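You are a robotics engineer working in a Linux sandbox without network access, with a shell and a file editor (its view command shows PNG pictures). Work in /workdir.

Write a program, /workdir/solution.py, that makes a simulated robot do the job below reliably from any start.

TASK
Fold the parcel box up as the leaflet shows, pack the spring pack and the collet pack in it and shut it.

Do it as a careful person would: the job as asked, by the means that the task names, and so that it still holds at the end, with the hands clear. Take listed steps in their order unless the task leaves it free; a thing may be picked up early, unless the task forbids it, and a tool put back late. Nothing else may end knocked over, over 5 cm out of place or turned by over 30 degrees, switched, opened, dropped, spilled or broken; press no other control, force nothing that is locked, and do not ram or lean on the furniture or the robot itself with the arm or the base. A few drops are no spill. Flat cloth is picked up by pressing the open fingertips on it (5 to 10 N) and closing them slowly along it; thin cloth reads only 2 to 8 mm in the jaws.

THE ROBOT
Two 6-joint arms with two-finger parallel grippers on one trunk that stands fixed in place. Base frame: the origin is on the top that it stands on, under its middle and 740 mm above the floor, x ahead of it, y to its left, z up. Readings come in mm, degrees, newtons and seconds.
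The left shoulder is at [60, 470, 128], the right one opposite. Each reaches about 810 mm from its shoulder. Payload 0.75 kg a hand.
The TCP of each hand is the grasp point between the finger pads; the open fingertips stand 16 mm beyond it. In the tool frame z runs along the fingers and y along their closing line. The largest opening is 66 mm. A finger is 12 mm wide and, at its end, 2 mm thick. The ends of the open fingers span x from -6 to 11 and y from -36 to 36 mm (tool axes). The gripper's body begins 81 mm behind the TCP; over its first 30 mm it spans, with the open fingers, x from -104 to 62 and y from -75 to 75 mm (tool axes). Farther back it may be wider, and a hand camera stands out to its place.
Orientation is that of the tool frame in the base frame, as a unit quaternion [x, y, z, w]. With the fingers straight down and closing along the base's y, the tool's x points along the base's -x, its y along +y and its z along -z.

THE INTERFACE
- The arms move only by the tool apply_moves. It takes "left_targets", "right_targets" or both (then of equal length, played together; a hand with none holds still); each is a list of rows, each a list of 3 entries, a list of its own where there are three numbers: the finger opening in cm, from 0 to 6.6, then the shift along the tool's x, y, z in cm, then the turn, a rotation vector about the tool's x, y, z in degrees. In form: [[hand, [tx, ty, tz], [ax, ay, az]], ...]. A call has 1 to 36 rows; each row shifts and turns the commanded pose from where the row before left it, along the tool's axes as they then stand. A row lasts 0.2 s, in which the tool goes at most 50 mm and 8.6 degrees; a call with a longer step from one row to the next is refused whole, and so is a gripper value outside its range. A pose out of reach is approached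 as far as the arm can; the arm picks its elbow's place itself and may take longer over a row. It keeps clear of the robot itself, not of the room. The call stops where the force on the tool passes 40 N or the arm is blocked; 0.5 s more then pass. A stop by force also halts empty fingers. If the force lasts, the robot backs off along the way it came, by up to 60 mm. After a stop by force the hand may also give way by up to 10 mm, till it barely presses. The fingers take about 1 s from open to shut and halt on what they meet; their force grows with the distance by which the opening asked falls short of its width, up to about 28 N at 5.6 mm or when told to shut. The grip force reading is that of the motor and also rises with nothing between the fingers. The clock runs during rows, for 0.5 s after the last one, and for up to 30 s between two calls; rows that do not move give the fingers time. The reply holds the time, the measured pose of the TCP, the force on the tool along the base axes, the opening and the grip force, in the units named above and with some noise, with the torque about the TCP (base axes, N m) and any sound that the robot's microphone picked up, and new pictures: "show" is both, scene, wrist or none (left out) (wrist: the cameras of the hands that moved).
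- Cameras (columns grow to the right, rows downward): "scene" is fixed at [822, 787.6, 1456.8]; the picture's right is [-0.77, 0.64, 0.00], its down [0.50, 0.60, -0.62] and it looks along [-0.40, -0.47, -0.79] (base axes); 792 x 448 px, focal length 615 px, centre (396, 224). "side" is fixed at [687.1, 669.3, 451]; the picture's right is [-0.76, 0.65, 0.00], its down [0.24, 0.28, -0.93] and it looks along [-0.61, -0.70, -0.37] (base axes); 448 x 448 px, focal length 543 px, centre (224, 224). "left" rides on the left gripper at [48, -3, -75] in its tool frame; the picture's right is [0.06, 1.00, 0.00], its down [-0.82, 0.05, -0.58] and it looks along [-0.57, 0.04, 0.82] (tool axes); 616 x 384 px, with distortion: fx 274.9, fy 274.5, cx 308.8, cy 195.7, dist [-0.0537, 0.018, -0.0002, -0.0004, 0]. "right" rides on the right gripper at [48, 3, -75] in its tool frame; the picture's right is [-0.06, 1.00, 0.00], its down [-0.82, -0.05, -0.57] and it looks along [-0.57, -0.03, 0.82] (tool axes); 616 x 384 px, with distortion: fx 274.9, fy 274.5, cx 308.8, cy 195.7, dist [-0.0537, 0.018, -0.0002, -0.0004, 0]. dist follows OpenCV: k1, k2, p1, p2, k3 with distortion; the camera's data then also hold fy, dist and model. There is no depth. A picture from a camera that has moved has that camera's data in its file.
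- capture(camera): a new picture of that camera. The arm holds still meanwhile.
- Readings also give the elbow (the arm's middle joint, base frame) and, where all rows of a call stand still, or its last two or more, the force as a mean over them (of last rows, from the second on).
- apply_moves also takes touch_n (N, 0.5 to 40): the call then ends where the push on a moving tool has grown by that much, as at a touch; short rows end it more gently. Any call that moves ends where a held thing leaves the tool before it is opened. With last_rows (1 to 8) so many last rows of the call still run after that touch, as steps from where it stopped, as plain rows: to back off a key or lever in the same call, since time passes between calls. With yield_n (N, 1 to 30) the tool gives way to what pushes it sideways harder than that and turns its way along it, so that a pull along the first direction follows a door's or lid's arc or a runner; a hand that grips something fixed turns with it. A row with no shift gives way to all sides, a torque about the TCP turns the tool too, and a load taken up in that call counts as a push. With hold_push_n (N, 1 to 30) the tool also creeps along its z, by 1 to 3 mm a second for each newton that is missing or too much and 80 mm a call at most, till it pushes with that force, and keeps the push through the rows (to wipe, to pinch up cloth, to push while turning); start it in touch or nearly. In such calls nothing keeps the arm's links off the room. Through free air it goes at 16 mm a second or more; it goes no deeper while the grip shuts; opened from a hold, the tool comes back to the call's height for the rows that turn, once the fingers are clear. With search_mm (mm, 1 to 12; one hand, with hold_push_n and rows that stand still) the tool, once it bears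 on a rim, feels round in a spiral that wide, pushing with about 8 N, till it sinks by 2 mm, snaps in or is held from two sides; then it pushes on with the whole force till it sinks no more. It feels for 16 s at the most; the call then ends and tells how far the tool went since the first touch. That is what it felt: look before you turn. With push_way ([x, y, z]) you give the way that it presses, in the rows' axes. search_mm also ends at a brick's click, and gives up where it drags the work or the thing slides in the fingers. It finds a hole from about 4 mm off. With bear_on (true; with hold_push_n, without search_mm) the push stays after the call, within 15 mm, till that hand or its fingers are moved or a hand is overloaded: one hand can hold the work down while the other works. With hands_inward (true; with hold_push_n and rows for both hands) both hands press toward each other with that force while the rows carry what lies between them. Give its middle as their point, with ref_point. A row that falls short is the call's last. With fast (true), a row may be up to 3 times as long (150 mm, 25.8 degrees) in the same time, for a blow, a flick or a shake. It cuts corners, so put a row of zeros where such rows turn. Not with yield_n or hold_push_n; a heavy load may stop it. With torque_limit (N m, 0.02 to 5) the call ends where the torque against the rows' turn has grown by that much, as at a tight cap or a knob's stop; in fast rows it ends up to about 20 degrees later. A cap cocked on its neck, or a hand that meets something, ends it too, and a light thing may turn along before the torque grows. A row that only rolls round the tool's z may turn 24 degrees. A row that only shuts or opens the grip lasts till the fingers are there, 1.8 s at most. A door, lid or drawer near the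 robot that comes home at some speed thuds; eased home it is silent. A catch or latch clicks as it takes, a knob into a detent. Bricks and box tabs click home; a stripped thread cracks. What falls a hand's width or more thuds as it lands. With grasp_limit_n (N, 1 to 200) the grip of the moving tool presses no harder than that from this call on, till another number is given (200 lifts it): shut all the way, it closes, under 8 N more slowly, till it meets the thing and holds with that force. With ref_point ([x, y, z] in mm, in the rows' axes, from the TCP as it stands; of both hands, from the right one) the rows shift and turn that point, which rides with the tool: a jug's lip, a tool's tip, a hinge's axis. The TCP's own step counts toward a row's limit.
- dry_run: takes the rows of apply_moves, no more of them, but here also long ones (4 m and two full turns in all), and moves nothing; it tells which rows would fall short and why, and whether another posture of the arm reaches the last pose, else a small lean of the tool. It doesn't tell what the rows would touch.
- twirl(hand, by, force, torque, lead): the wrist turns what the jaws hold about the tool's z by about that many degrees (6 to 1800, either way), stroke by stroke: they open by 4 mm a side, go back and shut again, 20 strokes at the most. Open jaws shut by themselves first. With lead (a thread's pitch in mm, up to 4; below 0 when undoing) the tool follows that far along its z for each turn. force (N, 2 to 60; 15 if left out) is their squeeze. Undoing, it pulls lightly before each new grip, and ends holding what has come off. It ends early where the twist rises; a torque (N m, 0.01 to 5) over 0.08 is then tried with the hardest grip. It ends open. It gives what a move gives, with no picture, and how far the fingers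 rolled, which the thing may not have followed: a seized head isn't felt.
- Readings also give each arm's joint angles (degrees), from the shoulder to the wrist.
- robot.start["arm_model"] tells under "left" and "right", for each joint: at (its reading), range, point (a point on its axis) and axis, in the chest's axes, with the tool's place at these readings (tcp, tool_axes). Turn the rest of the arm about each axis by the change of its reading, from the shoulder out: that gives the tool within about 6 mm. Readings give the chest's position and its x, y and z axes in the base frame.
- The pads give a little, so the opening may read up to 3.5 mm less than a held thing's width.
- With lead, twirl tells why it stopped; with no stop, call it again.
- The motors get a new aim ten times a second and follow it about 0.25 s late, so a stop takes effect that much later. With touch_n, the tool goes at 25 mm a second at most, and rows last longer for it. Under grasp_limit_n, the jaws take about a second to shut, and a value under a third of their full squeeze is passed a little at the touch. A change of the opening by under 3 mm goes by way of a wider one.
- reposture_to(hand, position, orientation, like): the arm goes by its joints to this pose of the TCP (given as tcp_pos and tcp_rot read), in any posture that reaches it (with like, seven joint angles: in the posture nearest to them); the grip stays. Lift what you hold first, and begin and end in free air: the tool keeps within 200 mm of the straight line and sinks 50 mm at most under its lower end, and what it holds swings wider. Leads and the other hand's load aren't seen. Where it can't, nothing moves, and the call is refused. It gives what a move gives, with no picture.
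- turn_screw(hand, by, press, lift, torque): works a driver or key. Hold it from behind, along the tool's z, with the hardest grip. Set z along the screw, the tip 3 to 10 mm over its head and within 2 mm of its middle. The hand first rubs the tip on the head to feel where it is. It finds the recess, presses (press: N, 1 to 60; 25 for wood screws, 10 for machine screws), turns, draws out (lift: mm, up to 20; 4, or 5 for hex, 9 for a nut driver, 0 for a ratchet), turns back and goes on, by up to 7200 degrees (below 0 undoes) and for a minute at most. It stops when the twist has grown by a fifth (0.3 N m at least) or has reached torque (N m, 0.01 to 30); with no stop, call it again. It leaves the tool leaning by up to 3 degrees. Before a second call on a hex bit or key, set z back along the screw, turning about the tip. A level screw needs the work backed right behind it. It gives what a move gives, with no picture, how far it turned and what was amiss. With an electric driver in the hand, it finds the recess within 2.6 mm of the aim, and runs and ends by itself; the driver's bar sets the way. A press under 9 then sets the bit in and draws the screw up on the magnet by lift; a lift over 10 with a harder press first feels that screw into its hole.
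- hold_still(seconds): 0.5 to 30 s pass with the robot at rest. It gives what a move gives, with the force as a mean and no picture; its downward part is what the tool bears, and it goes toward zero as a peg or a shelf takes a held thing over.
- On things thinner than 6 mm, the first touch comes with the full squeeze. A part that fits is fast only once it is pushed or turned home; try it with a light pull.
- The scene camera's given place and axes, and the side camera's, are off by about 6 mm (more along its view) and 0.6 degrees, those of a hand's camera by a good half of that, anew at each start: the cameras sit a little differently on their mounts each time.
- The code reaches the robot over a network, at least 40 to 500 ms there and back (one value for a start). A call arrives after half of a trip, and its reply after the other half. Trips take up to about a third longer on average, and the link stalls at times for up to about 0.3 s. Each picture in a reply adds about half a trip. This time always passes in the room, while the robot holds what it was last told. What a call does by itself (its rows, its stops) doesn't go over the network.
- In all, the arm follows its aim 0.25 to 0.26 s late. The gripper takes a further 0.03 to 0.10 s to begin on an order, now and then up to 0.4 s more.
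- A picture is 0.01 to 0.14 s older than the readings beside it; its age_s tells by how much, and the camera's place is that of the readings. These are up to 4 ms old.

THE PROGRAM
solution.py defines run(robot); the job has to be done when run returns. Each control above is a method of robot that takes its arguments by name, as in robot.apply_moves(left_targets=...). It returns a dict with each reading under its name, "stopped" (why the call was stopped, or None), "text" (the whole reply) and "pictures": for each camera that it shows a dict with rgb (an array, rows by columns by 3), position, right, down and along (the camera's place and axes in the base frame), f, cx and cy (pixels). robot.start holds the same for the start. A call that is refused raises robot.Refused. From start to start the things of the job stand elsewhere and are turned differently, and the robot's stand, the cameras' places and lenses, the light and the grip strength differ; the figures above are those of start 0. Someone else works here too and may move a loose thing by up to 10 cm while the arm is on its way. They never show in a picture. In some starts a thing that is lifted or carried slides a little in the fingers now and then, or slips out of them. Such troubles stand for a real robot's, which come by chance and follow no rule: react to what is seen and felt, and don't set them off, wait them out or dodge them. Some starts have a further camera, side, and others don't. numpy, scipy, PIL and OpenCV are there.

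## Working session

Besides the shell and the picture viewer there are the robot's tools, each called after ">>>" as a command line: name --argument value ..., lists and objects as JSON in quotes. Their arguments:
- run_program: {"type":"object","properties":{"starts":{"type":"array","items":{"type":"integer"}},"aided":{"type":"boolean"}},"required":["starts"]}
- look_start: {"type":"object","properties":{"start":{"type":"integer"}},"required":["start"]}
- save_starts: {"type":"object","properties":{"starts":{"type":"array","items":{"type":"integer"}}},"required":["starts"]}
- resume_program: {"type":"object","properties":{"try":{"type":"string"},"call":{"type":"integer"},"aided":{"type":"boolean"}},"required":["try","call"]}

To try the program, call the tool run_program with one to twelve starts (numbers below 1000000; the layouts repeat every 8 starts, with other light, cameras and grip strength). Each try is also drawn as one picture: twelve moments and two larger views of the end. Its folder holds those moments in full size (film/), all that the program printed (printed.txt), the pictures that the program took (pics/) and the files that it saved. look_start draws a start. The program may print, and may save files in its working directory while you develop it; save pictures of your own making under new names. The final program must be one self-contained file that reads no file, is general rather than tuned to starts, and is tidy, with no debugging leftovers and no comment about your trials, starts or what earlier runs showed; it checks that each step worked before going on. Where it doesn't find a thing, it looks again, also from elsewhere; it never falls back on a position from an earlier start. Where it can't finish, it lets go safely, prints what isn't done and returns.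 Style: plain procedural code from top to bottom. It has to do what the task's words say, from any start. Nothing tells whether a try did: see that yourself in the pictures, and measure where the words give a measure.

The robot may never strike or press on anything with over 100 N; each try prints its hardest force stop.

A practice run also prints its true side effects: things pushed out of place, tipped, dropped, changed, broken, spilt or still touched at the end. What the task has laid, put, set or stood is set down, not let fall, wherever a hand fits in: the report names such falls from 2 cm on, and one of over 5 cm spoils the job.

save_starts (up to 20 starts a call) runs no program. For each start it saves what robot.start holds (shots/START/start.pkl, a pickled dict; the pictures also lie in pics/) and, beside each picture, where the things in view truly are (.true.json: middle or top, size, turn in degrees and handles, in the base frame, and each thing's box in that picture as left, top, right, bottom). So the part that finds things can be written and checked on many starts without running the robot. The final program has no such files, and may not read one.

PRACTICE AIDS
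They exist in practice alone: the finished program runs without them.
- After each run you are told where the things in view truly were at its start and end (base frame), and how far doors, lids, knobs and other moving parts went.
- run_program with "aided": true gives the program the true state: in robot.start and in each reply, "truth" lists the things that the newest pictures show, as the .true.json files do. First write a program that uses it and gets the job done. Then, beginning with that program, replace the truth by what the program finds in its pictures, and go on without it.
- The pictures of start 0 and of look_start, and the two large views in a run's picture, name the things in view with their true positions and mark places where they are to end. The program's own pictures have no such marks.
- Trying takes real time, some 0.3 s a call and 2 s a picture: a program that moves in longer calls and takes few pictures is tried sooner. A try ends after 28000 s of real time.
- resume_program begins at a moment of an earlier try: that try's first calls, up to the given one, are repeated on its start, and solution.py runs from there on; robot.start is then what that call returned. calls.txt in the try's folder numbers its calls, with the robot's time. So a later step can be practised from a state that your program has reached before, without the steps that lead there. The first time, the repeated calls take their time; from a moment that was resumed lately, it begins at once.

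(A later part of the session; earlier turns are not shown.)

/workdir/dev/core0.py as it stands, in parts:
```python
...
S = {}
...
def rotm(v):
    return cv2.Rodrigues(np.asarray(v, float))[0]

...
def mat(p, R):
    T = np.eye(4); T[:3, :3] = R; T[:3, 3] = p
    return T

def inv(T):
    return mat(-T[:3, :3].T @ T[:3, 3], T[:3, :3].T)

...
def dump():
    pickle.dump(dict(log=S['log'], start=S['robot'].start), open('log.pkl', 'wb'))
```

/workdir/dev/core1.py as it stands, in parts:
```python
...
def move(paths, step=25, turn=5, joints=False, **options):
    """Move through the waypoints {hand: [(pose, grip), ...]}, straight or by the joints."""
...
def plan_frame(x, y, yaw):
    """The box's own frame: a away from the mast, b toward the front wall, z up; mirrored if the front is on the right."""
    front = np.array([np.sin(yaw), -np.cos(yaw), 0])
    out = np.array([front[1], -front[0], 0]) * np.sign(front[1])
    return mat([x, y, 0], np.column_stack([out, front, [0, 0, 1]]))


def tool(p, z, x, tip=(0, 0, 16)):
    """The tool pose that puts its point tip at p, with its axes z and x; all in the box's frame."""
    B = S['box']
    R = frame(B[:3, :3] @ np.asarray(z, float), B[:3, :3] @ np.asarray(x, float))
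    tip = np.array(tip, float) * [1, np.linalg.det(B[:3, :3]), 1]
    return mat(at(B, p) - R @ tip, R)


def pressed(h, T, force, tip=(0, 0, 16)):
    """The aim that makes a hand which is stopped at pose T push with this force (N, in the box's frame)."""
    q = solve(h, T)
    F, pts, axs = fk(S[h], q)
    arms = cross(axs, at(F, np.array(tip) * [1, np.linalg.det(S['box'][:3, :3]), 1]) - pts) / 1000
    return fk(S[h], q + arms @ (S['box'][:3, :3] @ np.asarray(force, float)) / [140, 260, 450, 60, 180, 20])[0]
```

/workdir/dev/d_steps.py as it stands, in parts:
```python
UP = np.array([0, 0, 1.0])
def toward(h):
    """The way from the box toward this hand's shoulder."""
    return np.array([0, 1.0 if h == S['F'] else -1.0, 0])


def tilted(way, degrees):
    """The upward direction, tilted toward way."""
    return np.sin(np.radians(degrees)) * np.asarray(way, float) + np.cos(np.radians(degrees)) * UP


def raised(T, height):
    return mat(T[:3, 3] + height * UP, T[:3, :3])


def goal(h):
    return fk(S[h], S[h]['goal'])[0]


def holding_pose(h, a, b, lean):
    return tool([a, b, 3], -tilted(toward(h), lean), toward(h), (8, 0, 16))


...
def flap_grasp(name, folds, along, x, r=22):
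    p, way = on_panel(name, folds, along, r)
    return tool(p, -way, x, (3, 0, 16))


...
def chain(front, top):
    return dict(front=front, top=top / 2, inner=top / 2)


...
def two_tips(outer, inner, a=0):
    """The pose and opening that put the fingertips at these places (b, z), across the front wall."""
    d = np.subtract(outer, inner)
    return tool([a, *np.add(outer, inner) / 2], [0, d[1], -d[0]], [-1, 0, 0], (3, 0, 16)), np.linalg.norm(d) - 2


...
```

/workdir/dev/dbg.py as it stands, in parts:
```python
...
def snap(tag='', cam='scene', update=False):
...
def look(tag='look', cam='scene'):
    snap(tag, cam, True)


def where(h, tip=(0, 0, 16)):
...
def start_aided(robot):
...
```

```bash
cd /workdir; cat dev/a_core.py dev/b_card.py
```

```text
import numpy as np, cv2, pickle
from scipy.spatial.transform import Rotation as Rot

HANDS = ('left', 'right')
J6 = [0, 1, 3, 4, 5, 6]
S = {}


def unit(v):
    v = np.asarray(v, float)
    return v / np.linalg.norm(v)


def rotm(v):
    return cv2.Rodrigues(np.asarray(v, float))[0]


def rotv(R):
    return Rot.from_matrix(R).as_rotvec()


def mat(p, R=None):
    T = np.eye(4)
    T[:3, 3] = p
    if R is not None:
        T[:3, :3] = R
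    return T


def inv(T):
    return mat(-T[:3, :3].T @ T[:3, 3], T[:3, :3].T)


def at(T, p):
    return np.asarray(p, float) @ T[:3, :3].T + T[:3, 3]


def frame(z, x):
    z = unit(z)
    x = unit(np.asarray(x, float) - z * np.dot(x, z))
    return np.column_stack([x, np.cross(z, x), z])


def ortho(R):
    u, _, v = np.linalg.svd(R)
    return u @ v


def blend(A, B, s):
    return mat(A[:3, 3] + s * (B[:3, 3] - A[:3, 3]), A[:3, :3] @ rotm(s * rotv(A[:3, :3].T @ B[:3, :3])))


def gap(A, B):
    return np.linalg.norm(A[:3, 3] - B[:3, 3]), np.degrees(np.linalg.norm(rotv(A[:3, :3].T @ B[:3, :3])))


def cross(a, b):
    return np.stack([a[..., 1] * b[..., 2] - a[..., 2] * b[..., 1], a[..., 2] * b[..., 0] - a[..., 0] * b[..., 2],
                     a[..., 0] * b[..., 1] - a[..., 1] * b[..., 0]], -1)


def fk(A, q):
    R, t = np.eye(3), np.zeros(3)
    pts, axs = np.zeros((6, 3)), np.zeros((6, 3))
    for i in range(6):
        pts[i], axs[i] = R @ A['pt'][i] + t, R @ A['ax'][i]
        Q = rotm(axs[i] * (q[i] - A['at'][i]))
        R, t = Q @ R, Q @ (t - pts[i]) + pts[i]
    return mat(t, R) @ A['T'], pts, axs


def jac(T, pts, axs):
    return np.vstack([cross(axs, T[:3, 3] - pts).T, axs.T])


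def ik(A, T, q):
    q = np.array(q, float)
    W = np.array([1, 1, 1, 200, 200, 200.])
    for _ in range(50):
        F, pts, axs = fk(A, q)
        e = np.r_[T[:3, 3] - F[:3, 3], rotv(T[:3, :3] @ F[:3, :3].T)] * W
        if np.abs(e).max() < 0.02:
            break
        J = jac(F, pts, axs) * W[:, None]
        d = np.linalg.solve(J.T @ J + 10 * np.eye(6), J.T @ e)
        q = np.clip(q + d * min(1, 0.4 / np.abs(d).max()), A['lim'][:, 0], A['lim'][:, 1])
    return q, np.abs(e).max()


def read_pose(r, h):
    return mat(r[h + '_tcp_pos'], Rot.from_quat(r[h + '_tcp_rot']).as_matrix())


def read_q(r, h):
    return ik(S[h], read_pose(r, h), np.radians(np.array(r[h + '_joint angles'])[J6]))[0]


def true_pose(h):
    return fk(S[h], S[h]['q'] + S[h]['off'])[0]


def begin(robot):
    r = robot.start
    S.update(robot=robot, last=r, log=[])
    for h in HANDS:
        m = r['arm_model'][h]
        o = np.array([0, 0, r['chest position'][2]], float)
        S[h] = dict(at=np.radians(np.array(m['at'])[J6]), lim=np.radians(np.array(m['range'])[J6]),
                    pt=np.array(m['point'])[J6] + o, ax=np.array([unit(m['axis'][i]) for i in J6]),
                    T=mat(np.array(m['tcp']) + o, ortho(np.array(m['tool_axes']).T)),
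                    off=np.zeros(6), grip=66.0, servo=np.array([0.18, 0.10, 0.2, 0.42]), way=np.zeros(6))
        S[h]['cov'] = np.diag(np.r_[np.zeros(6), 0.04, 0.03, 0.2, 0.1] ** 2)
        S[h]['q'] = read_q(r, h)
        resync(h)


def lag_terms(A, q, way):
    """How far each joint rests from its aim: a fixed part, and a part linear in the servo figures (radians)."""
    _, pts, _ = fk(A, q)
    r = np.linalg.norm((pts - pts[1])[:, :2], axis=1) * np.sign((pts - pts[1])[:, :2] @ (pts[4] - pts[1])[:2])
    load = (7.2 * r[2] + 3.3 * r[3] + 2.8 * r[4] + 7.1 * r[5]) / 1000
    L = np.zeros((6, 4))
    L[1, :2] = load, -way[1] * (load + 4.5)
    L[2, 2:] = 1, -way[2]
    return np.radians(-way * [0.14, 0, 0, 0.16, 0.27, 0.15]), np.radians(L)


def lag(A, q, way):
    fixed, L = lag_terms(A, q, way)
    return fixed + L @ A['servo']


def resync(h):
    A = S[h]
    A['way'] = np.zeros(6)
    A['goal'] = A['q'] + A['off']
    A['cmd'] = fk(A, A['q'] - lag(A, A['q'], A['way']))[0]
    p = A['cmd'][:3, 3]
    X = np.eye(6)
    X[:3, 3:] = cross(np.eye(3), -p).T
    A['cov'][:6, :], A['cov'][:, :6] = 0, 0
    A['cov'][:6, :6] = X @ np.diag(np.array([4, 4, 7, 0.012, 0.012, 0.012]) ** 2) @ X.T


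def learn(h):
    """After a free move, refine the estimate of the robot's hidden aim and of the joints' friction."""
    A = S[h]
    qc, _ = ik(A, A['cmd'], A['q'])
    F, pts, axs = fk(A, qc)
    X = np.eye(6)
    X[:3, 3:] = cross(np.eye(3), F[:3, 3]).T
    fixed, L = lag_terms(A, A['q'], A['way'])
    H = np.hstack([np.linalg.pinv(jac(F, pts, axs)) @ X, L])
    y = A['q'] - qc - fixed - L @ A['servo']
    sd = np.radians([0.1, 0.2, 0.18, 0.2, 0.2, 0.25]) + np.radians([.1, .8, .3, .1, .2, .1]) * (1 - np.abs(A['way']))
    C = H @ A['cov'] @ H.T
    sd *= np.maximum(1, np.abs(y) / np.sqrt(np.diag(C) + sd ** 2) / 1.5)
    K = A['cov'] @ H.T @ np.linalg.inv(C + np.diag(sd ** 2))
    x = K @ y
    A['cov'] = A['cov'] - K @ H @ A['cov']
    A['cmd'] = mat(x[:3], rotm(x[3:6])) @ A['cmd']
    A['servo'] = A['servo'] + x[6:]


def note(r, tag=''):
    S['last'] = r
    for h in HANDS:
        if h + '_tcp_pos' in r:
            S[h]['q'] = read_q(r, h)
    S['log'].append(dict(r=r, tag=tag, box=S.get('box'), **{h: dict(q=S[h]['q'], goal=S[h]['goal'], off=S[h]['off'], cmd=S[h]['cmd'], way=S[h]['way']) for h in HANDS}))


def play(tracks, rest=1, free=(), tag='', **options):
    """Run joint tracks {hand: [(q, grip), ...]} of equal length, one row each, with the joints' lag made up for."""
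    rows = {h: [] for h in tracks}
    for i in range(len(next(iter(tracks.values())))):
        aims = {}
        for h, track in tracks.items():
            A, (q, grip) = S[h], track[i]
            A['way'] = np.clip(A['way'] + (q - A['goal']) / np.radians(0.15), -1, 1)
            A['goal'], A['grip'] = q, grip
            aims[h] = fk(A, q - A['off'] - lag(A, q, A['way']))[0]
        n = 1 + int(max(max(d / 49, a / 8.4) for d, a in (gap(S[h]['cmd'], aims[h]) for h in tracks)))
        for h in tracks:
            start = S[h]['cmd']
            for k in range(1, n + 1):
                aim = blend(start, aims[h], k / n)
                D = inv(S[h]['cmd']) @ aim
                rows[h].append([float(S[h]['grip']) / 10, (D[:3, 3] / 10).tolist(), np.degrees(rotv(D[:3, :3])).tolist()])
                S[h]['cmd'] = aim
    for h in tracks:
        rows[h] += [[float(S[h]['grip']) / 10, [0, 0, 0], [0, 0, 0]]] * rest
    count = len(next(iter(rows.values())))
    for i in range(0, count, 36):
        extra = {k: v for k, v in options.items() if k != 'show' or i + 36 >= count}
        r = S['robot'].apply_moves(**{h + '_targets': rows[h][i:i + 36] for h in tracks}, **extra)
        note(r, tag)
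        short = [l for l in r['text'].split('\n') if 'out of reach' in l]
        if r['stopped'] or short:
            print('STOP', tag, r['stopped'], short)
            for h in tracks:
                resync(h)
            return False
    for h in free:
        learn(h)
    return True


def move(paths, step=25, turn=5, joints=False, **options):
    """Move through the waypoints {hand: [(pose, grip), ...]}, straight or by the joints."""
    tracks = {h: [] for h in paths}
    now = {h: (S[h]['goal'], S[h]['grip']) for h in paths}
    for i in range(max(len(p) for p in paths.values())):
        legs, n = {}, 1
        for h, path in paths.items():
            T, grip = path[min(i, len(path) - 1)]
            start = fk(S[h], now[h][0])[0]
            T = start if T is None else T
            d, a = gap(start, T)
            q = None
            if joints:
                q = solve(h, T)
                a = max(a, np.degrees(np.abs(q - now[h][0]).max()) * 0.7)
            legs[h] = start, T, q, now[h][1] if grip is None else grip
            n = max(n, int(np.ceil(d / step)), int(np.ceil(a / turn)))
        for h, (start, T, end, grip) in legs.items():
            q0, g0 = now[h]
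            q = q0
            for k in range(1, n + 1):
                if joints:
                    q = q0 + (end - q0) * k / n
                else:
                    q, miss = ik(S[h], blend(start, T, k / n), q)
                    if miss > 3:
                        raise RuntimeError(f'IKMISS {h} {miss:.0f} {np.degrees(q).round()}')
                tracks[h].append((q, grip))
            now[h] = q, grip
    return play(tracks, **options)


def solve(h, T):
    """Joint angles for a pose, in the elbow-up posture with the wrist bent down."""
    A = S[h]
    best = None
    wrist = at(T, [0, 0, -200])[:2] - A['pt'][1][:2]
    side = 1 if h == 'right' else -1
    for roll in (0, 1.8, -1.8):
        q, miss = ik(A, T, [side * np.arctan2(wrist[1], wrist[0]), 0.3, 1.4, 0, 1.2, roll])
        cost = miss + 5 * (q[4] < 0) + 0.1 * abs(q[3])
        if best is None or cost < best[0]:
            best = cost, q, miss
        if cost < 0.3:
            break
    if best[2] > 3:
        print('IKMISS solve', h, round(best[2]), np.degrees(best[1]).round())
    return best[1]


def settle(h, tol=1.0, tries=3, **options):
    """Nudge a free hand till its true pose is within tol mm of its goal."""
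    A = S[h]
    for _ in range(tries):
        if gap(true_pose(h), fk(A, A['goal'])[0])[0] < tol:
            return
        miss = A['goal'] - A['off'] - A['q']
        way = np.clip(A['way'] + miss / np.radians(0.1), -1, 1)
        qc, _ = ik(A, A['cmd'], A['q'])
        aim = fk(A, qc + miss - lag(A, A['q'], way) + lag(A, A['q'], A['way']))[0]
        D = inv(A['cmd']) @ aim
        A['cmd'], A['way'] = aim, way
        still = [float(A['grip']) / 10, [0, 0, 0], [0, 0, 0]]
        note(S['robot'].apply_moves(**{h + '_targets': [[still[0], (D[:3, 3] / 10).tolist(), np.degrees(rotv(D[:3, :3])).tolist()], still]}), 'settle')


def plan_frame(x, y, yaw):
    """The box's own frame: a away from the mast, b toward the front wall, z up; mirrored if the front is on the right."""
    front = np.array([np.sin(yaw), -np.cos(yaw), 0])
    out = np.array([front[1], -front[0], 0]) * np.sign(front[1])
    return mat([x, y, 0], np.column_stack([out, front, [0, 0, 1]]))


def tool(p, z, x, tip=(0, 0, 16)):
    """The tool pose that puts its point tip at p, with its axes z and x; all in the box's frame."""
    B = S['box']
    R = frame(B[:3, :3] @ np.asarray(z, float), B[:3, :3] @ np.asarray(x, float))
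    tip = np.array(tip, float) * [1, np.linalg.det(B[:3, :3]), 1]
    return mat(at(B, p) - R @ tip, R)


def pressed(h, T, force, tip=(0, 0, 16)):
    """The aim that makes a hand which is stopped at pose T push with this force (N, in the box's frame)."""
    q = solve(h, T)
    F, pts, axs = fk(S[h], q)
    arms = cross(axs, at(F, np.array(tip) * [1, np.linalg.det(S['box'][:3, :3]), 1]) - pts) / 1000
    return fk(S[h], q + arms @ (S['box'][:3, :3] @ np.asarray(force, float)) / [140, 260, 450, 60, 180, 20])[0]


def both(half):
    return half + [(-a, b) for a, b in half[::-1]]


def make_panels():
    """Each panel of the flat blank: its parent, a point on its crease, the way out from there, and its outline."""
    panels = dict(
        base=(None, (0, 0), (0, 1), both([(91.2, -96.6), (91.2, 96.6)])),
        front=('base', (0, 96.6), (0, 1), both([(92.4, 96.6), (92.4, 149.6)])),
        top=('front', (0, 149.6), (0, 1), both([(88.8, 149.6), (88.8, 156.5)])),
        inner=('top', (0, 156.5), (0, 1), both([(88.8, 156.5), (86, 208), (66, 208), (66, 210.9), (35, 210.9), (35, 208)])),
        back=('base', (0, -96.6), (0, -1), both([(91.3, -149.5), (91.3, -96.6)])),
        lid=('back', (0, -149.5), (0, -1), both([(87, -332.6), (87, -149.5)])),
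        flap=('lid', (0, -332.6), (0, -1), both([(70, -376.6), (82, -332.6)])))
    for s in (1, -1):
        panels['side', s] = 'base', (91.2 * s, 0), (s, 0), [(s * a, b) for a, b in [(91.2, -93.1), (144.3, -93.1), (144.3, 93.1), (91.2, 93.1)]]
        panels['wing', s] = 'lid', (87 * s, 0), (s, 0), [(s * a, -b) for a, b in [(87, 155), (100, 158.5), (116.4, 175.7), (131.7, 204), (131.7, 308), (87, 325)]]
        for e in (1, -1):
            panels['ear', s, e] = ('side', s), (0, 93.1 * e), (0, e), [(s * a, e * b) for a, b in [(94.7, 93.1), (142.4, 93.1), (142.4, 133), (132.8, 152.5), (94.7, 152.5)]]
    return panels


PANELS = make_panels()


def panel_pose(name, folds):
    """Where a panel of the flat blank goes, in the box's frame, with the creases at these angles (degrees)."""
    parent, point, out, _ = PANELS[name]
    if parent is None:
        return np.eye(4)
    p = np.array([*point, 1.5])
    R = rotm(np.array([out[1], -out[0], 0]) * np.radians(folds[name]))
    return panel_pose(parent, folds) @ mat(p - R @ p, R)
```

```bash
cd /workdir; cat dev/d_steps.py dev/dbg.py dev/exp6.py dev/build.sh
```

```text
UP = np.array([0, 0, 1.0])


def toward(h):
    """The way from the box toward this hand's shoulder."""
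    return np.array([0, 1.0 if h == S['F'] else -1.0, 0])


def tilted(way, degrees):
    """The upward direction, tilted toward way."""
    return np.sin(np.radians(degrees)) * np.asarray(way, float) + np.cos(np.radians(degrees)) * UP


def raised(T, height):
    return mat(T[:3, 3] + height * UP, T[:3, :3])


def goal(h):
    return fk(S[h], S[h]['goal'])[0]


def holding_pose(h, a, b, lean):
    return tool([a, b, 3], -tilted(toward(h), lean), toward(h), (8, 0, 16))


def rest_pose(h):
    return tool(toward(h) * 190 + [20, 0, 170], -tilted(toward(h), 10), toward(h))


def hold_down(h, T, force=28):
    move({h: [(raised(T, 12), None)]}, free=[h])
    move({h: [(T, None), (pressed(h, T, -force * UP), None)]}, step=8)


def on_panel(name, folds, along, r, face=0):
    """A point r from a panel's crease, and the panel's outward direction, with the creases at these angles."""
    _, point, out, _ = PANELS[name]
    P, out = panel_pose(name, {**S['folds'], **folds}), np.array([*out, 0.0])
    return at(P, np.array([*point, 1.5 + 1.5 * face]) + along * np.abs(out[[1, 0, 2]]) + r * out), P[:3, :3] @ out


def lift_flap(h, name, along, width, x, hold, push, lifted, swept, most=36):
    """Raise a flap's edge off the bench by friction while the other hand holds the blank, and take it between the fingers."""
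    other = HANDS[1 - HANDS.index(h)]
    out = np.array([*PANELS[name][2], 0.0])
    sign = np.sign(np.cross(-UP, x) @ out)
    span = at(inv(S['box']), hold[:3, 3]) - on_panel(name, lifted(0), along, width)[0]
    aim = (span - (span @ out) * out) * [1, 1, 0] / abs(span @ out)

    def finger(folds, r, lean, gap=66, force=0, down=0):
        (p, way), tip = on_panel(name, folds, along, r), (3, sign * gap / 2, 16)
        T = tool(p, -tilted(out, lean), x, tip)
        return (pressed(h, T, force * (aim - way) - down * UP, tip) if force else T), gap

    def holding(force):
        return [(pressed(other, hold, force / 2 * (out - aim) - 28 * UP), 0)]

    move({h: [(raised(finger(lifted(0), width + 5, 0)[0], 90), 66)], other: [(raised(hold, 90), 0)]}, joints=True, free=HANDS)
    move({h: [finger(lifted(12), width + 6, 8)]}, free=[h])
    hold_down(other, hold)
    move({h: [finger(lifted(0), width + 5, 8), finger(lifted(-5), width + 4, 8)]}, step=8)
    move({h: [finger(lifted(-4), width, 8, force=push + 4, down=4)], other: holding(push)}, step=5)
    move({h: [finger(lifted(t), width, min(20, 8 + 0.6 * t), force=push, down=-2) for t in range(0, most + 1, 6)]}, step=2, turn=2)
    snap('lifted')
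    move({h: [finger(lifted(most), width + 7, 20), finger(lifted(10), width + 10, 16), finger(lifted(0), width + 6, 16)], other: holding(0)}, step=6)
    snap('off')
    move({h: [finger(swept(0), width - 2, 16, force=0.4 * push)] + [finger(swept(t), width - 2 - t / 4, 16 - t / 13, 66 - t / 2, force=push * max(0, 0.4 - t / 150)) for t in range(10, 81, 10)]}, step=6)
    snap('swept')
    grasp = flap_grasp(name, swept(80), along, x)
    move({h: [(grasp, 14), (grasp, 0)]}, step=6, rest=3)
    move({other: [(hold, 0), (raised(hold, 60), 0), (rest_pose(other), 66)]})


def flap_grasp(name, folds, along, x, r=22):
    p, way = on_panel(name, folds, along, r)
    return tool(p, -way, x, (3, 0, 16))


def fold_side(s, shift=None):
    name, h, b = ('side', s), S['K'], -72
    x = toward(h)
    lift_flap(h, name, b, 53.1, x, holding_pose(S['F'], -25 * s, b + 35, 34), 20, lambda t: {name: t}, lambda t: {name: t})
    move({h: [(flap_grasp(name, {name: t}, b, x), 0) for t in [*range(90, 141, 10), *range(130, 89, -10)]]}, step=6)
    S['folds'][name] = 70
    if shift is not None:
        S['box'] = shift
    upright = flap_grasp(name, {name: 90}, b, x)
    move({h: [(upright, 0)]}, step=8, turn=2)
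    move({h: [(upright, 50)]}, rest=3)
    move({h: [(raised(upright, 80), 50)]})
    move({h: [(rest_pose(h), None)]}, joints=True, free=[h])
    look('side')


def chain(front, top):
    return dict(front=front, top=top / 2, inner=top / 2)


def crease_front():
    h, x = S['F'], np.array([-1.0, 0, 0])
    lift_flap(h, 'inner', 0, 51.5, x, holding_pose(S['K'], 0, -30, 27), 9, lambda t: chain(0.1 * t, 0.9 * t), lambda t: chain(0.48 * t, 0.52 * t), 72)
    snap('held'); where(h)
    move({h: [(flap_grasp('inner', chain(38 - 30 * t, 42 + 95 * t), 0, x), 0) for t in np.linspace(0, 1, 9)]}, step=6)
    snap('over'); where(h)
    move({h: [(flap_grasp('inner', chain(8 + 12 * t, 137 - 72 * t), 0, x), 0) for t in np.linspace(0, 1, 6)]}, step=6)
    T = goal(h)
    move({h: [(T, 40)]}, rest=3)
    S['folds'].update(chain(16, 64))
    move({h: [(raised(T, 70), 40)]})
    move({h: [(rest_pose(h), None)]}, joints=True, free=[h])
    look('creased')


def two_tips(outer, inner, a=0):
    """The pose and opening that put the fingertips at these places (b, z), across the front wall."""
    d = np.subtract(outer, inner)
    return tool([a, *np.add(outer, inner) / 2], [0, d[1], -d[0]], [-1, 0, 0], (3, 0, 16)), np.linalg.norm(d) - 2


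def on_roof(front, top, d, above=0):
    return at(panel_pose('top', dict(front=front, top=top)), [0, 149.6 + d, -above])[1:]


def push_side(h, s, b=-40):
    x = toward(h)
    tip = (3, np.sign(np.cross(-UP, x)[0]) * s * 30, 16)

    def finger(a, z=36):
        return tool([s * a, b, z], -tilted(x, 28) - [0.12 * s, 0, 0], x, tip)

    move({h: [(finger(118, 100), 60)]}, joints=True, free=[h])
    move({h: [(finger(118), 60)]}, free=[h])
    move({h: [(finger(92), 60), (pressed(h, finger(86), [-5 * s, 0, 0], tip), 60)]}, step=5, rest=3)
    snap('pushed', 'side'); where(h, tip)
    move({h: [(finger(95), 60), (finger(112), 60), (finger(112, 100), 60)]}, step=10)
    snap('left', 'side')


def roll_front():
    h, other = S['F'], S['K']
    front, top = S['folds']['front'], S['folds']['top']
    tip = (3, np.sign(np.cross(-UP, [-1, 0, 0])[1]) * 22, 16)

    def roof(front, top, above=0, force=0):
        T, gap = two_tips(on_roof(front, top, 4, above), on_roof(front, top, 48, above))
        return pressed(h, T, force * tilted([0, 1, 0], 90 - front) * -1, tip) if force else T, gap

    hold = holding_pose(other, 0, -70, 34)
    move({h: [roof(front, top, 50)], other: [(raised(hold, 90), 0)]}, joints=True, free=HANDS)
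    hold_down(other, hold)
    move({h: [roof(front, top, 10)]}, free=[h])
    for t0, t1 in ((0, 0.5), (0.5, 1)):
        move({h: [roof(front + t * (84 - front), top + t * (91 - top), 0, 4 + 16 * t) for t in np.linspace(t0, t1, 4)]}, step=5, turn=3)
        snap('roof', 'side'); where(h, tip)
    S['folds'].update(front=90, top=85)
    move({other: [(hold, 0), (raised(hold, 110), 0)]})
    snap('alone', 'side'); where(h, tip)
    for s in (-1, 1):
        push_side(other, s)
    move({other: [(raised(hold, 90), 0)]}, joints=True, free=[other])
    hold_down(other, hold)
    snap('held', 'side'); where(h, tip)

    def straddle(outer, angle, force=6):
        T, gap = two_tips(outer, on_panel('inner', dict(front=90, top=90, inner=angle), 0, 42, -1)[0][1:])
        return pressed(h, T, [0, -6 * np.sin(np.radians(angle)), -force * np.cos(np.radians(angle))]), gap

    move({h: [straddle((98, 60), 4), straddle((109, 58), 6), straddle((108, 36), 6), straddle((101, 16), 8)]}, step=5, turn=4)
    snap('astride', 'side'); where(h)
    for angle in (20, 35, 50, 65):
        move({h: [straddle((99, 15), angle)]}, step=4, turn=3, rest=2)
        snap(f'roll{angle}', 'side'); where(h)
    T, _ = two_tips((98, 14), (88, 14))
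    move({h: [(pressed(h, T, [0, -3, 0]), None)]}, step=2, turn=3, rest=2)
    for limit in (10, 15, 20, 200):
        move({h: [(None, 0)]}, rest=8, grasp_limit_n=limit)
        snap(f'shut{limit}', 'side'); where(h)
        print(S['last']['text'].split('stops so far')[1], S['last'][h + '_finger_force'])
    S['folds'].update(chain(90, 180))
    move({h: [(T, 40)]}, rest=3)
    move({h: [(raised(T, 60), 40)], other: [(hold, 0), (raised(hold, 90), 0)]})
    move({k: [(rest_pose(k), 66)] for k in HANDS}, joints=True, free=HANDS)
    look('front')


def fold_ear(s, e):
    name = 'ear', s, e
    h, other = (S['F'], S['K']) if e > 0 else (S['K'], S['F'])

    def grasp(angle, lift=0):
        P = panel_pose(name, {('side', s): 85, name: angle})
        return tool(at(P, [s * (121 + lift), e * 127, 1.5]), P[:3, :3] @ [-s, 0, 0], P[:3, :3] @ [0, e, 0], (3, 0, 16))

    hold = holding_pose(other, 0, -175 * e, 10)
    move({h: [(grasp(0, 80), 40)], other: [(raised(hold, 90), 50)]}, joints=True, free=HANDS)
    hold_down(other, hold, 15)
    move({h: [(grasp(0), 40), (grasp(0), 0)]}, step=12, rest=3)
    move({h: [(grasp(t), 0) for t in range(8, 145, 8)]}, turn=8)
    snap('over'); where(h)
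    move({h: [(grasp(t), 0) for t in range(134, 69, -8)]}, turn=8)
    S['folds'][name] = 69
    move({h: [(grasp(70), 24), (grasp(70), 24), (grasp(70, 80), 24)]})
    move({other: [(hold, None), (raised(hold, 90), None)]})
    move({h: [(rest_pose(h), None)]}, joints=True, free=[h])
    look('ear')


np.set_printoptions(suppress=True, linewidth=200, precision=1)
CAL = {2: dict(left=[-0.09, 0.29, -0.24, -0.53, 0.84, 1.92], right=[-0.26, -0.63, 0.51, 1.59, -1.09, 2.71])}


SHOWN = {}


def dump():
    pickle.dump(dict(log=S['log'], start=S['robot'].start), open('log.pkl', 'wb'))


def key_of(n, mirror):
    w = n.replace('parcel box ', '').split()
    s = (1 if w[0] == 'left' else -1) * mirror
    if w[0] in ('left', 'right'):
        return ('side', s) if w[1] == 'side' else ('wing', s) if w[-1] == 'wing' else ('ear', s, 1 if w[1] == 'front' else -1)
    return {'front wall': 'front', 'wall top': 'top', 'inner wall': 'inner', 'back wall': 'back', 'lid': 'lid', 'lid flap': 'flap'}.get(' '.join(w))


def short(k):
    return k if isinstance(k, str) else k[0][0] + ''.join('+' if x > 0 else '-' for x in k[1:])


def true_state(r):
    things = {t['name']: t for t in r.get('truth') or []}
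    P, Q = [], []
    for n, p in (('', (0, 0)), (' left side', (-91.2, 0)), (' right side', (91.2, 0)), (' front wall', (0, -96.6)), (' back wall', (0, 96.6))):
        t = things.get('parcel box' + n)
        if t:
            P.append(p); Q.append(t['pivot' if n else 'centre'][:2])
    B = None
    if len(P) > 1:
        P, Q = np.array(P) @ [1, 1j], np.array(Q) @ [1, 1j]
        yaw = np.angle(((Q - Q.mean()) * np.conj(P - P.mean())).sum())
        c = Q.mean() - P.mean() * np.exp(1j * yaw)
        B = plan_frame(c.real, c.imag, yaw)
    mirror = round(np.linalg.det((S['box'] if B is None else B)[:3, :3]))
    return B, {key_of(n, mirror): t['now'] for n, t in things.items() if 'now' in t and n.startswith('parcel box ')}, things


def snap(tag='', cam='scene', update=False):
    if S.get('mock'):
        return
    r = S['robot'].capture(camera=cam)
    last = S['last']
    note(r, tag)
    S['last'] = last
    B, folds, things = true_state(r)
    tilt = things.get('parcel box', {}).get('tilt')
    print(f"[{len(S['log'])}] {tag}", '' if B is None else f"({B[0, 3]:.1f},{B[1, 3]:.1f},{np.degrees(np.arctan2(B[1, 0], B[0, 0])):.1f})", f'tilt{tilt}' if tilt else '',
          *sorted(f'{short(k)}={v:.0f}' for k, v in folds.items() if abs(v - SHOWN.get(k, 0)) > 1.5), *[l for l in last['text'].split('\n') if 'sound' in l.lower() or 'heard' in l.lower()])
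    SHOWN.update({k: v for k, v in folds.items() if abs(v - SHOWN.get(k, 0)) > 1.5})
    if update:
        S['box'] = S['box'] if B is None else B
        S['folds'].update(folds)
        S['things'] = {**S.get('things', {}), **things}


def look(tag='look', cam='scene'):
    snap(tag, cam, True)


def where(h, tip=(0, 0, 16)):
    if S.get('mock'):
        return
    B = S['box']
    tip = np.array(tip, float) * [1, np.linalg.det(B[:3, :3]), 1]
    g = at(inv(B), at(fk(S[h], S[h]['goal'])[0], tip))
    p = at(inv(B), at(true_pose(h), tip))
    print(f"   {h[0]} at{p} off{p - g} F{np.array(S['last'][h + '_wrist_force']) @ B[:3, :3]} g{S['last'][h + '_grip_width']}")


def start_aided(robot):
    begin(robot)
    S['folds'] = {k: 0.0 for k in PANELS}
    if robot.start.get('mock'):
        S['mock'] = True
        S['box'] = robot.box
        S['folds'].update(robot.folds)
    else:
        for h in HANDS:
            S[h]['off'] = np.radians(CAL[2][h]); resync(h)
            S[h]['grip'] = min(66, robot.start[h + '_grip_width'] + 1) if robot.start[h + '_finger_force'] < 3 else 0
        S['box'] = plan_frame(190.2, -6.1, np.radians(176.66))
        look('start')
    S['F'], S['K'] = HANDS if S['box'][1, 1] > 0 else HANDS[::-1]


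def tipped(angle):
    p = np.array([0, 98.1, 0])
    R = rotm([-np.radians(angle), 0, 0])
    return mat(p - R @ p, R)


def run(robot):
    start_aided(robot)
    try:
        h, k = S['F'], S['K']
        S[h]['grip'] = 0
        B = S['box']
        T = true_pose(h)
        S['folds'].update(chain(90, 180))
        move({k: [(raised(goal(k), 120), None)]})
        x = [-1, 0, 0]
        move({k: [(tool([20, -350, 330], [0, 1, -1.2], x), 66)]}, joints=True, free=[k])
        tilt = lambda t: B @ tipped(t) @ inv(B)
        move({h: [(tilt(t) @ T, 0) for t in range(0, 31, 5)]}, step=8, turn=3, rest=3)
        snap('tipped'); where(h)

        def grasp(t, back, r=22, flap=0):
            return tilt(t) @ flap_grasp('flap', dict(back=back, flap=flap), 0, x, r)
        move({k: [(grasp(30, -3, 75), 66)]}, joints=True, free=[k])
        move({k: [(grasp(30, -3), 66), (grasp(30, -3), 0)]}, rest=4)
        snap('pinched'); where(k)
        for t0, t1 in ((0, 10), (10, 20), (20, 30)):
            move({h: [(tilt(30 - t) @ T, 0) for t in range(t0, t1 + 1, 5)], k: [(grasp(30 - t, t * 1.5), 0) for t in range(t0, t1 + 1, 5)]}, step=8, turn=3)
            snap(f'back{t1 * 1.5}'); where(k)
        for t0, t1 in ((45, 60), (60, 75), (75, 95), (95, 55)):
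            move({k: [(grasp(0, t), 0) for t in np.linspace(t0, t1, 5)]}, step=12, turn=3)
            snap(f'back{t1}'); where(k)
        move({k: [(None, 50)]}, rest=4)
        snap('free')
    finally:
        dump()
#!/bin/bash
cd /workdir; cat dev/a_core.py dev/b_card.py dev/d_steps.py dev/dbg.py dev/$1.py > solution.py
```

View /workdir/start0/pics/000_scene.png

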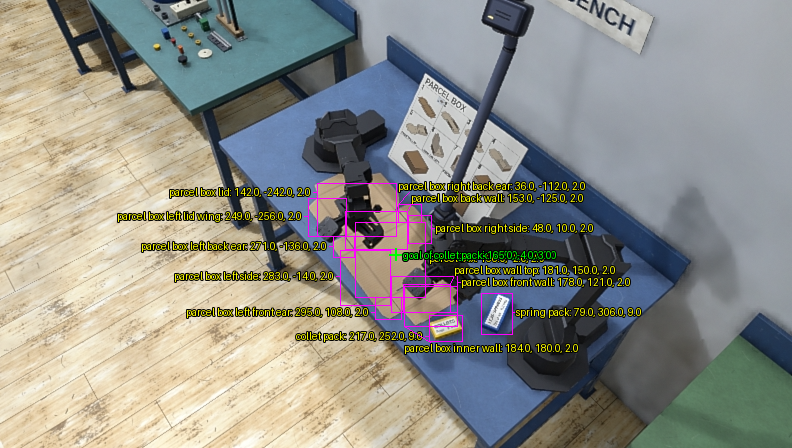

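```bash
cd /workdir; ls start0 start0/pics pics shots shots/2 shots/2/pics runs/031_start2 runs/030_start2; cat dev/mock.py dev/film.py dev/util.py; cat runs/031_start2/printed.txt | tail -30; du -sh runs
```

```text
pics:

runs/030_start2:
calls.txt
film.png
log.pkl
printed.txt
solution.py

runs/031_start2:
calls.txt
film.png
log.pkl
printed.txt
solution.py

shots:
0
1
10
11
12
13
14
15
2
3
4
5
6
7
8
9

shots/2:
pics
start.pkl

shots/2/pics:
000_left.json
000_left.png
000_left.true.json
000_right.json
000_right.png
000_right.true.json
000_scene.json
000_scene.png
000_scene.true.json
000_side.json
000_side.png
000_side.true.json

start0:
pics

start0/pics:
000_left.json
000_left.png
000_right.json
000_right.png
000_scene.json
000_scene.png
000_side.json
000_side.png
"""Run solution.py on a kinematic stand-in and print the small clearances of each call."""
import sys,pickle,importlib.util,numpy as np
sys.path.insert(0,'dev')
from util import LAY
from scipy.spatial import cKDTree
from scipy.spatial.transform import Rotation as Rot
sp=importlib.util.spec_from_file_location('sol','solution.py'); M=importlib.util.module_from_spec(sp); sp.loader.exec_module(M)
def boxpts(x0,x1,y0,y1,z0,z1,d=7):
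    g=np.stack(np.meshgrid(*[np.linspace(a,b,max(2,int((b-a)/d)+1)) for a,b in((x0,x1),(y0,y1),(z0,z1))],indexing='ij'),-1)
    m=np.ones(g.shape[:3],bool); m[1:-1,1:-1,1:-1]=False; return g[m]
BODY=dict(rail=boxpts(-37,25,-75,75,-104,-76),cam=boxpts(25,62,-22,22,-96,-72),big=np.vstack([boxpts(-110,-55,-22,22,-140,-92),boxpts(-55,-30,-15,15,-130,-105)]),motor=boxpts(-35,35,-35,35,-180,-104),wrist=boxpts(-40,40,-40,40,-235,-180,10))
def fingers(g):
    P=[]
    for z in np.arange(16,-77,-4.):
        x0,x1=np.interp(-z,[-16,52],[-3,-28]),np.interp(-z,[-16,52],[9,28]); y0=np.interp(-z,[-16,55],[0,6.5]); y1=np.interp(-z,[-16,35,55],[1.5,23,27])
        p=boxpts(x0,x1,y0,y1,z,z,4)+[0,g/2,0]; P+=[p,p*[1,-1,1]]
    return np.unique(np.vstack(P),axis=0)
def cardpts(name):
    import cv2
    poly=np.array(M.PANELS[name][3],np.float32); P=[]
    for a,b in zip(poly,np.roll(poly,1,0)): P+=list(np.linspace(a,b,int(np.linalg.norm(a-b)/3)+2))
    P+=[(x,y) for x in np.arange(poly[:,0].min(),poly[:,0].max(),4) for y in np.arange(poly[:,1].min(),poly[:,1].max(),4) if cv2.pointPolygonTest(poly,(float(x),float(y)),False)>0]
    return cKDTree(np.c_[np.array(P),np.full(len(P),1.5)])
CARD={k:cardpts(k) for k in M.PANELS}
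class Refused(Exception): pass
class Robot:
    mock=True; Refused=Refused
    def __init__(s,n,pose=None):
        s.start=pickle.load(open(f'shots/{n}/start.pkl','rb')); s.start['mock']=True; x,y,a=pose or LAY[n%8]; s.box=M.plan_frame(x,y,np.radians(a)); s.folds={}; s.front=n%8==7; s.r=dict(s.start); s.r['pictures']={}; s.n=0; s.t=0
    def apply_moves(s,**k): return s.r
    def hold_still(s,**k): return s.r
R=Robot(int(sys.argv[1]),[float(x) for x in sys.argv[2].split(',')] if len(sys.argv)>2 else None)
import os
for kv in os.environ.get('FOLDS','').split():
    k,v=kv.split('=')
    for n in M.PANELS:
        if n==k or n[0]==k: R.folds[n]=float(v)
def play(tracks,rest=1,free=(),tag='',**o):
    S=M.S; worst={}; n=len(next(iter(tracks.values()))); R.n+=1; R.t+=.2*(n+rest)+.5
    def put(k,d,lim=12):
        if d<lim: worst[k]=min(worst.get(k,99),d)
    for i in range(n):
        for h in tracks:
            S[h]['goal'],S[h]['grip']=tracks[h][i]; S[h]['q']=S[h]['goal']-S[h]['off']
            m=np.degrees(np.minimum(S[h]['goal']-S[h]['lim'][:,0],S[h]['lim'][:,1]-S[h]['goal']))
            put(f'{h[0]}.j{m.argmin()+1}',m.min(),5)
            if abs(S[h]['goal'][4])<.2: put(f'{h[0]}.wrist-straight',np.degrees(abs(S[h]['goal'][4])))
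        if i%2 and i<n-1: continue
        W={}
        for h in M.HANDS:
            T,pts,_=M.fk(S[h],S[h]['goal']); W[h]={p:M.at(T,v) for p,v in dict(BODY,fing=fingers(S[h]['grip'])).items()}
            u=M.unit(pts[4]-pts[3]); e=M.frame(u,[.01,.02,1]); W[h]['arm']=pts[4]+boxpts(-33,33,-33,33,-270,0,14)@e.T
        for p,v in W['left'].items():
            t=cKDTree(v)
            for q,w in W['right'].items(): put(f'l.{p}-r.{q}',t.query(w,distance_upper_bound=15)[0].min())
        for h in tracks:
            for p,v in W[h].items():
                rr=np.hypot(v[:,0],v[:,1]); put(f'{h[0]}.{p}-mast',min((rr-22).min(),np.hypot(np.maximum(rr-46,0),np.maximum(v[:,2]-75,0)).min()))
                for y in (470,-470): put(f'{h[0]}.{p}-base',np.hypot(np.maximum(np.hypot(v[:,0]-60,v[:,1]-y)-55,0),np.maximum(v[:,2]-170,0)).min())
                if p!='fing': put(f'{h[0]}.{p}-table',v[:,2].min())
                m=(np.abs(v[:,1])<200)&(v[:,2]<215)
                if R.front and m.any(): put(f'{h[0]}.{p}-leaflet',(380+.36*v[m,2]-v[m,0]).min())
                if not R.front: put(f'{h[0]}.{p}-behind',(v[:,0]+70+.36*v[:,2]).min())
                if p in('arm','wrist') and v[:,2].min()>300: continue
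                loc=M.at(M.inv(S['box']),v)
                for k,t in CARD.items():
                    if p=='fing' and not sys._getframe(1).f_locals.get('joints'): continue
                    put(f'{h[0]}.{p}-{M.short(k)}',t.query(M.at(M.inv(M.panel_pose(k,S['folds'])),loc),distance_upper_bound=15)[0].min()-1.5,8)
    if os.environ.get('Q'): print(R.n,*[(h[0],np.degrees(S[h]['goal']).round()) for h in tracks])
    if worst: print(R.n,tag or sys._getframe(2).f_code.co_name+':'+str(sys._getframe(2).f_lineno),' '.join(f'{k}={v:.0f}' for k,v in worst.items()))
    return True
M.play=play; M.pressed=lambda h,T,*a,**k:T; M.settle=lambda *a,**k:None; M.dump=lambda:None
M.run(R); print('calls',R.n,'time',round(R.t))
import sys,pickle,numpy as np,cv2,glob
# usage: film.py run cam[,cam] first last step cols scale
run=sorted(glob.glob(f'runs/*{sys.argv[1]}*'))[-1] if sys.argv[1]!='last' else sorted(glob.glob('runs/*'))[-1]
L=pickle.load(open(run+'/log.pkl','rb'))['log']
cams=sys.argv[2].split(','); a,b,st,cols=[int(x) for x in sys.argv[3:7]]; sc=float(sys.argv[7]) if len(sys.argv)>7 else 1
ims=[]
for i,l in enumerate(L):
    if not a<=i+1<=b: continue
    for c in cams:
        d=(l['r'].get('pictures') or {}).get(c)
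        if d is None: continue
        im=d['rgb'][:,:,::-1].copy()
        if c in('left','right'): im=im[::-1,::-1].copy()
        else:
            q=(np.array([215,0,45])-d['position']); q=np.array([q@d['right'],q@d['down'],q@d['along']]); u=d['cx']+d['f']*q[0]/q[2]; v=d['cy']+d['f']*q[1]/q[2]
            k=1.45*q[2]/d['f']; im=cv2.warpAffine(im,np.array([[k,0,308-k*u],[0,k,192-k*v]]),(616,384),flags=cv2.INTER_CUBIC)
        im=cv2.resize(im,None,fx=sc,fy=sc,interpolation=cv2.INTER_AREA)
        cv2.putText(im,f"{i+1} {l['tag']}",(3,14),0,.5,(0,0,255),2); ims.append(im)
ims=ims[::st]
while len(ims)%cols: ims.append(ims[0]*0)
cv2.imwrite('m.png',np.vstack([np.hstack(ims[i:i+cols]) for i in range(0,len(ims),cols)])); print(run,len(ims))
import json,glob,pickle,numpy as np,cv2
from scipy.spatial.transform import Rotation as Rot
LAY={0:(165.8,-2.1,174.28),1:(254.9,-3.2,-166.56),2:(190.2,-6.1,176.66),3:(210.7,-2.1,172.78),4:(203.1,-35.6,-163.81),5:(211.7,13.8,-169.0),6:(201.3,37,-166.27),7:(157.6,6.7,-2.58)}
def boxT(s):
    x,y,a=LAY[s%8]; T=np.eye(4); T[:3,:3]=Rot.from_euler('z',a,degrees=True).as_matrix(); T[:2,3]=x,y; return T
def loadpic(f):
    d=json.load(open(f[:-4]+'.json')); d={k:(np.array(v) if isinstance(v,list) else v) for k,v in d.items()}
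    d['rgb']=cv2.imread(f)[:,:,::-1].copy(); return d
def camT(d):
    T=np.eye(4); R=np.column_stack([d['right'],d['down'],d['along']]); u,_,v=np.linalg.svd(R); T[:3,:3]=u@v; T[:3,3]=d['position']; return T
def proj(d,T,P):
    q=(np.asarray(P,float)-T[:3,3])@T[:3,:3]; x=q[...,0]/q[...,2]; y=q[...,1]/q[...,2]
    if 'dist' in d:
        k1,k2,p1,p2,k3=d['dist']; r=x*x+y*y; s=1+r*(k1+r*(k2+r*k3))
        x,y=x*s+2*p1*x*y+p2*(r+2*x*x),y*s+p1*(r+2*y*y)+2*p2*x*y
    return np.stack([d['cx']+d['f']*x,d['cy']+d.get('fy',d['f'])*y],-1)
def rectify(d,T,x0,x1,y0,y1,s=2,z=3):
    X,Y=np.meshgrid(np.arange(x0,x1,1/s),np.arange(y1,y0,-1/s))
    uv=proj(d,T,np.stack([X,Y,X*0+z],-1)).astype(np.float32)
    return cv2.remap(d['rgb'][:,:,::-1].copy(),uv[...,0],uv[...,1],cv2.INTER_CUBIC)
[1] start (218.6,-55.0,-0.5)  e+-=70 e--=70 front=90 inner=101 s+=89 s-=89 top=80
[5] tipped (220.4,-39.8,1.0) tilt28 back=-4 lid=-2
   l at[  0.9 102.9  14.4] off[-0.9  2.2  0. ] F[ 4.  -7.5 -4.2] g8.2
[8] pinched (220.4,-39.0,0.8) tilt29 back=-1 lid=-0
   r at[   2.9 -298.2  215.8] off[-0.1  1.4 -0. ] F[ 3.3 -2.6  0.7] g2.1
[10] back15.0 (221.4,-45.8,0.9) tilt20 back=8 inner=99 lid=7 top=82
   r at[   3.9 -295.1  216.3] off[0.9 0.6 0.3] F[ 0.4 -2.8 -3. ] g2.1
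[12] back30.0 (221.2,-50.6,1.1) tilt11 back=10 flap=-2 lid=22
   r at[   4.4 -291.3  200.3] off[ 1.4 -0.3 -0.8] F[ 5.3 -3.7  1.3] g2.1
[14] back45.0 (220.8,-53.4,1.1) tilt3 flap=-4 lid=38
   r at[   3.6 -279.7  183.3] off[ 0.6 -0.7 -0.7] F[ 5.7 -2.3  0.9] g2.1
[16] back60 (221.2,-54.0,1.2) tilt4 flap=-7 inner=96 lid=54 top=85
   r at[   3.1 -226.1  223.8] off[ 0.1 -0.5 -1.2] F[-5.2 -4.6 -4.4] g2.1
[18] back75 (221.2,-55.0,1.2) tilt7 flap=-9 inner=94 lid=69 top=86
   r at[   2.9 -163.9  249.8] off[-0.1 -0.5 -0.9] F[-3.7 -5.8 -6.6] g2.1
[20] back95 (221.4,-56.0,1.4) tilt11 flap=-13 lid=90
   r at[  2.7 -75.3 255.2] off[-0.3 -1.2 -3.3] F[ -4.8 -13.2 -11.7] g2.0
[22] back55 (220.4,-55.4,0.9) tilt4 back=6 flap=-6 inner=96 lid=53 top=85
   r at[   3.4 -244.8  212.7] off[ 0.4 -0.2 -0.2] F[4.7 3.  0.4] g2.0
[24] free (219.6,-55.2,0.5) tilt2 back=2 flap=0
344M	runs
```

```bash
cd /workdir
cat > dev/e_lid.py <<'EOF'


def tipped(angle):
    """The box's frame with the box tipped onto its front edge."""
    p = np.array([0, 98.1, 0])
    R = rotm([-np.radians(angle), 0, 0])
    return S['box'] @ mat(p - R @ p, R) @ inv(S['box'])


def front_pinch():
    return two_tips((98, 14), (88, 14))[0]


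def carry_box(h, to):
    T = to @ inv(S['box']) @ goal(h)
    move({h: [(T, None)]}, step=10, turn=2, rest=2)
    S['box'] = to


def raise_back():
    h, k, x = S['F'], S['K'], [-1, 0, 0]
    pinch = goal(h)

    def grasp(back, flap=0, r=22, tilt=0):
        return tipped(tilt) @ flap_grasp('flap', dict(back=back, lid=0, flap=flap), 0, x, r)

    def ears(b, z, lean):
        return tool([0, b, z], -tilted(toward(h), lean), toward(h), (8, 0, 16))

    move({k: [(grasp(-3, 0, 75, 30), 66)]}, joints=True, free=[k])
    move({h: [(tipped(t) @ pinch, 0) for t in range(0, 31, 5)]}, step=8, turn=3, rest=3)
    snap('tipped'); where(h)
    move({k: [(grasp(-3, tilt=30), 66), (grasp(-3, tilt=30), 0)]}, rest=4)
    move({h: [(tipped(30 - t) @ pinch, 0) for t in range(0, 31, 5)], k: [(grasp(t / 10 - 3, 1.5 * t, tilt=30 - t), 0) for t in range(0, 31, 5)]}, step=8, turn=3)
    move({h: [(pinch, 40)]}, rest=3)
    snap('level'); where(k)
    move({h: [(raised(pinch, 75), 40)]})
    move({h: [(ears(-150, 90, 5), 56)]}, joints=True, free=[h])
    move({h: [(ears(-150, 10, 5), 56)]}, free=[h])
    move({h: [(ears(-80, 10, 5), 56)]}, step=8)
    snap('ears'); where(h)
    move({h: [(ears(-80, 8, 45), 56)]}, free=[h])
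    move({h: [(ears(-80, 3, 45), 56), (pressed(h, ears(-80, 3, 45), -20 * UP, (8, 0, 16)), 56)]}, step=8)
    snap('hold'); where(h)
    for t0, t1 in ((0, 20), (20, 50), (50, 92)):
        move({k: [(grasp(t, max(0, 45 - 0.8 * t)), 0) for t in np.linspace(t0, t1, 6)]}, step=12, turn=3)
        snap(f'back{t1}'); where(k)
    move({k: [(grasp(92 - 62 * t, 40 * t), 0) for t in np.linspace(0, 1, 8)]}, step=15)
    move({k: [(grasp(30, t), 0) for t in range(40, 121, 10)]}, step=15)
    snap('flap'); where(k)
    move({k: [(grasp(30 + 20 * t, 120 - 62 * t), 0) for t in np.linspace(0, 1, 7)]}, step=15)
    S['folds'].update(back=50, flap=58)
    move({k: [(None, 40)]}, rest=3)
    move({k: [(grasp(50, 58, 70), 40)]})
    move({h: [(ears(-80, 6, 45), 56), (ears(-50, 20, 35), 30), (ears(-20, 90, 20), 30)]})
    look('back')
EOF
cat > dev/exp7.py <<'EOF'


def run(robot):
    start_aided(robot)
    try:
        h, k = S['F'], S['K']
        S[h]['grip'] = 0
        S['folds'].update(chain(90, 180))
        if S.get('mock'):
            move({h: [(front_pinch(), 0)], k: [(holding_pose(k, 0, -70, 34), 0)]}, joints=True)
        move({k: [(raised(goal(k), 120), None)]})
        carry_box(h, plan_frame(220, 50, np.pi))
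        raise_back()
    finally:
        dump()
EOF
sed -i 's#dev/d_steps.py#dev/d_steps.py dev/e_lid.py#' dev/build.sh; dev/build.sh exp7; Q=1 FOLDS="side=89 ear=80" python3 dev/mock.py 2 219,-55,179.5
```

```text
1 ('l', array([69., 28., 89.,  0., 63., 69.])) ('r', array([ 56.,   6., 135.,  63.,  20., -90.]))
1 run:691 r.fing-e+-=-1 l.fing-front=-1 l.fing-top=-1 l.fing-inner=-1 r.fing-base=1
2 ('r', array([ 56., -10., 125.,  29.,  39., -53.]))
3 ('l', array([ 63.,  13., 114.,   0.,  54.,  63.]))
4 ('r', array([ -7., -36., 139.,  62.,  90., -15.]))
5 ('l', array([ 52.,   2., 137.,  48.,  24.,  11.]))
6 ('r', array([ 10., -34., 143.,  67.,  73., -13.]))
7 ('l', array([ 63.,  13., 114.,   0.,  54.,  63.])) ('r', array([  7.,  -7., 159.,  69.,  49., -51.]))
8 ('l', array([ 63.,  13., 114.,   0.,  54.,  63.]))
9 ('l', array([ 63.,   6., 107.,   0.,  67.,  63.]))
10 ('l', array([ 74.,  57.,  20.,   1.,  97., -16.]))
11 ('l', array([ 74.,  56.,  38.,   1.,  81., -16.]))
12 ('l', array([ 72.,  38.,  72.,   2.,  66., -19.]))
13 ('l', array([ 66.,  24., 111.,  81.,  17., -99.]))
14 ('l', array([  66.,   24.,  111.,   84.,   17., -101.]))
15 ('r', array([ 16., -27., 150.,  49.,  56., -12.]))
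16 ('r', array([ 40., -27., 126.,  30.,  61.,  29.]))
17 ('r', array([ 70.,  27.,  43.,  -1., 113.,  69.]))
18 ('r', array([ 40., -25., 131.,  17.,  62.,  34.]))
19 ('r', array([ 69.,  26.,  90., -21., 120.,  68.]))
20 ('r', array([ 65.,   4.,  88.,  -8., 104.,  64.]))
21 ('r', array([ 65.,   4.,  88.,  -8., 104.,  64.]))
22 ('r', array([ 66.,   7.,  76.,  -8., 113.,  64.]))
23 ('l', array([ 67.,  13.,  98.,  10.,  50., -28.]))
calls 23 time 71
```

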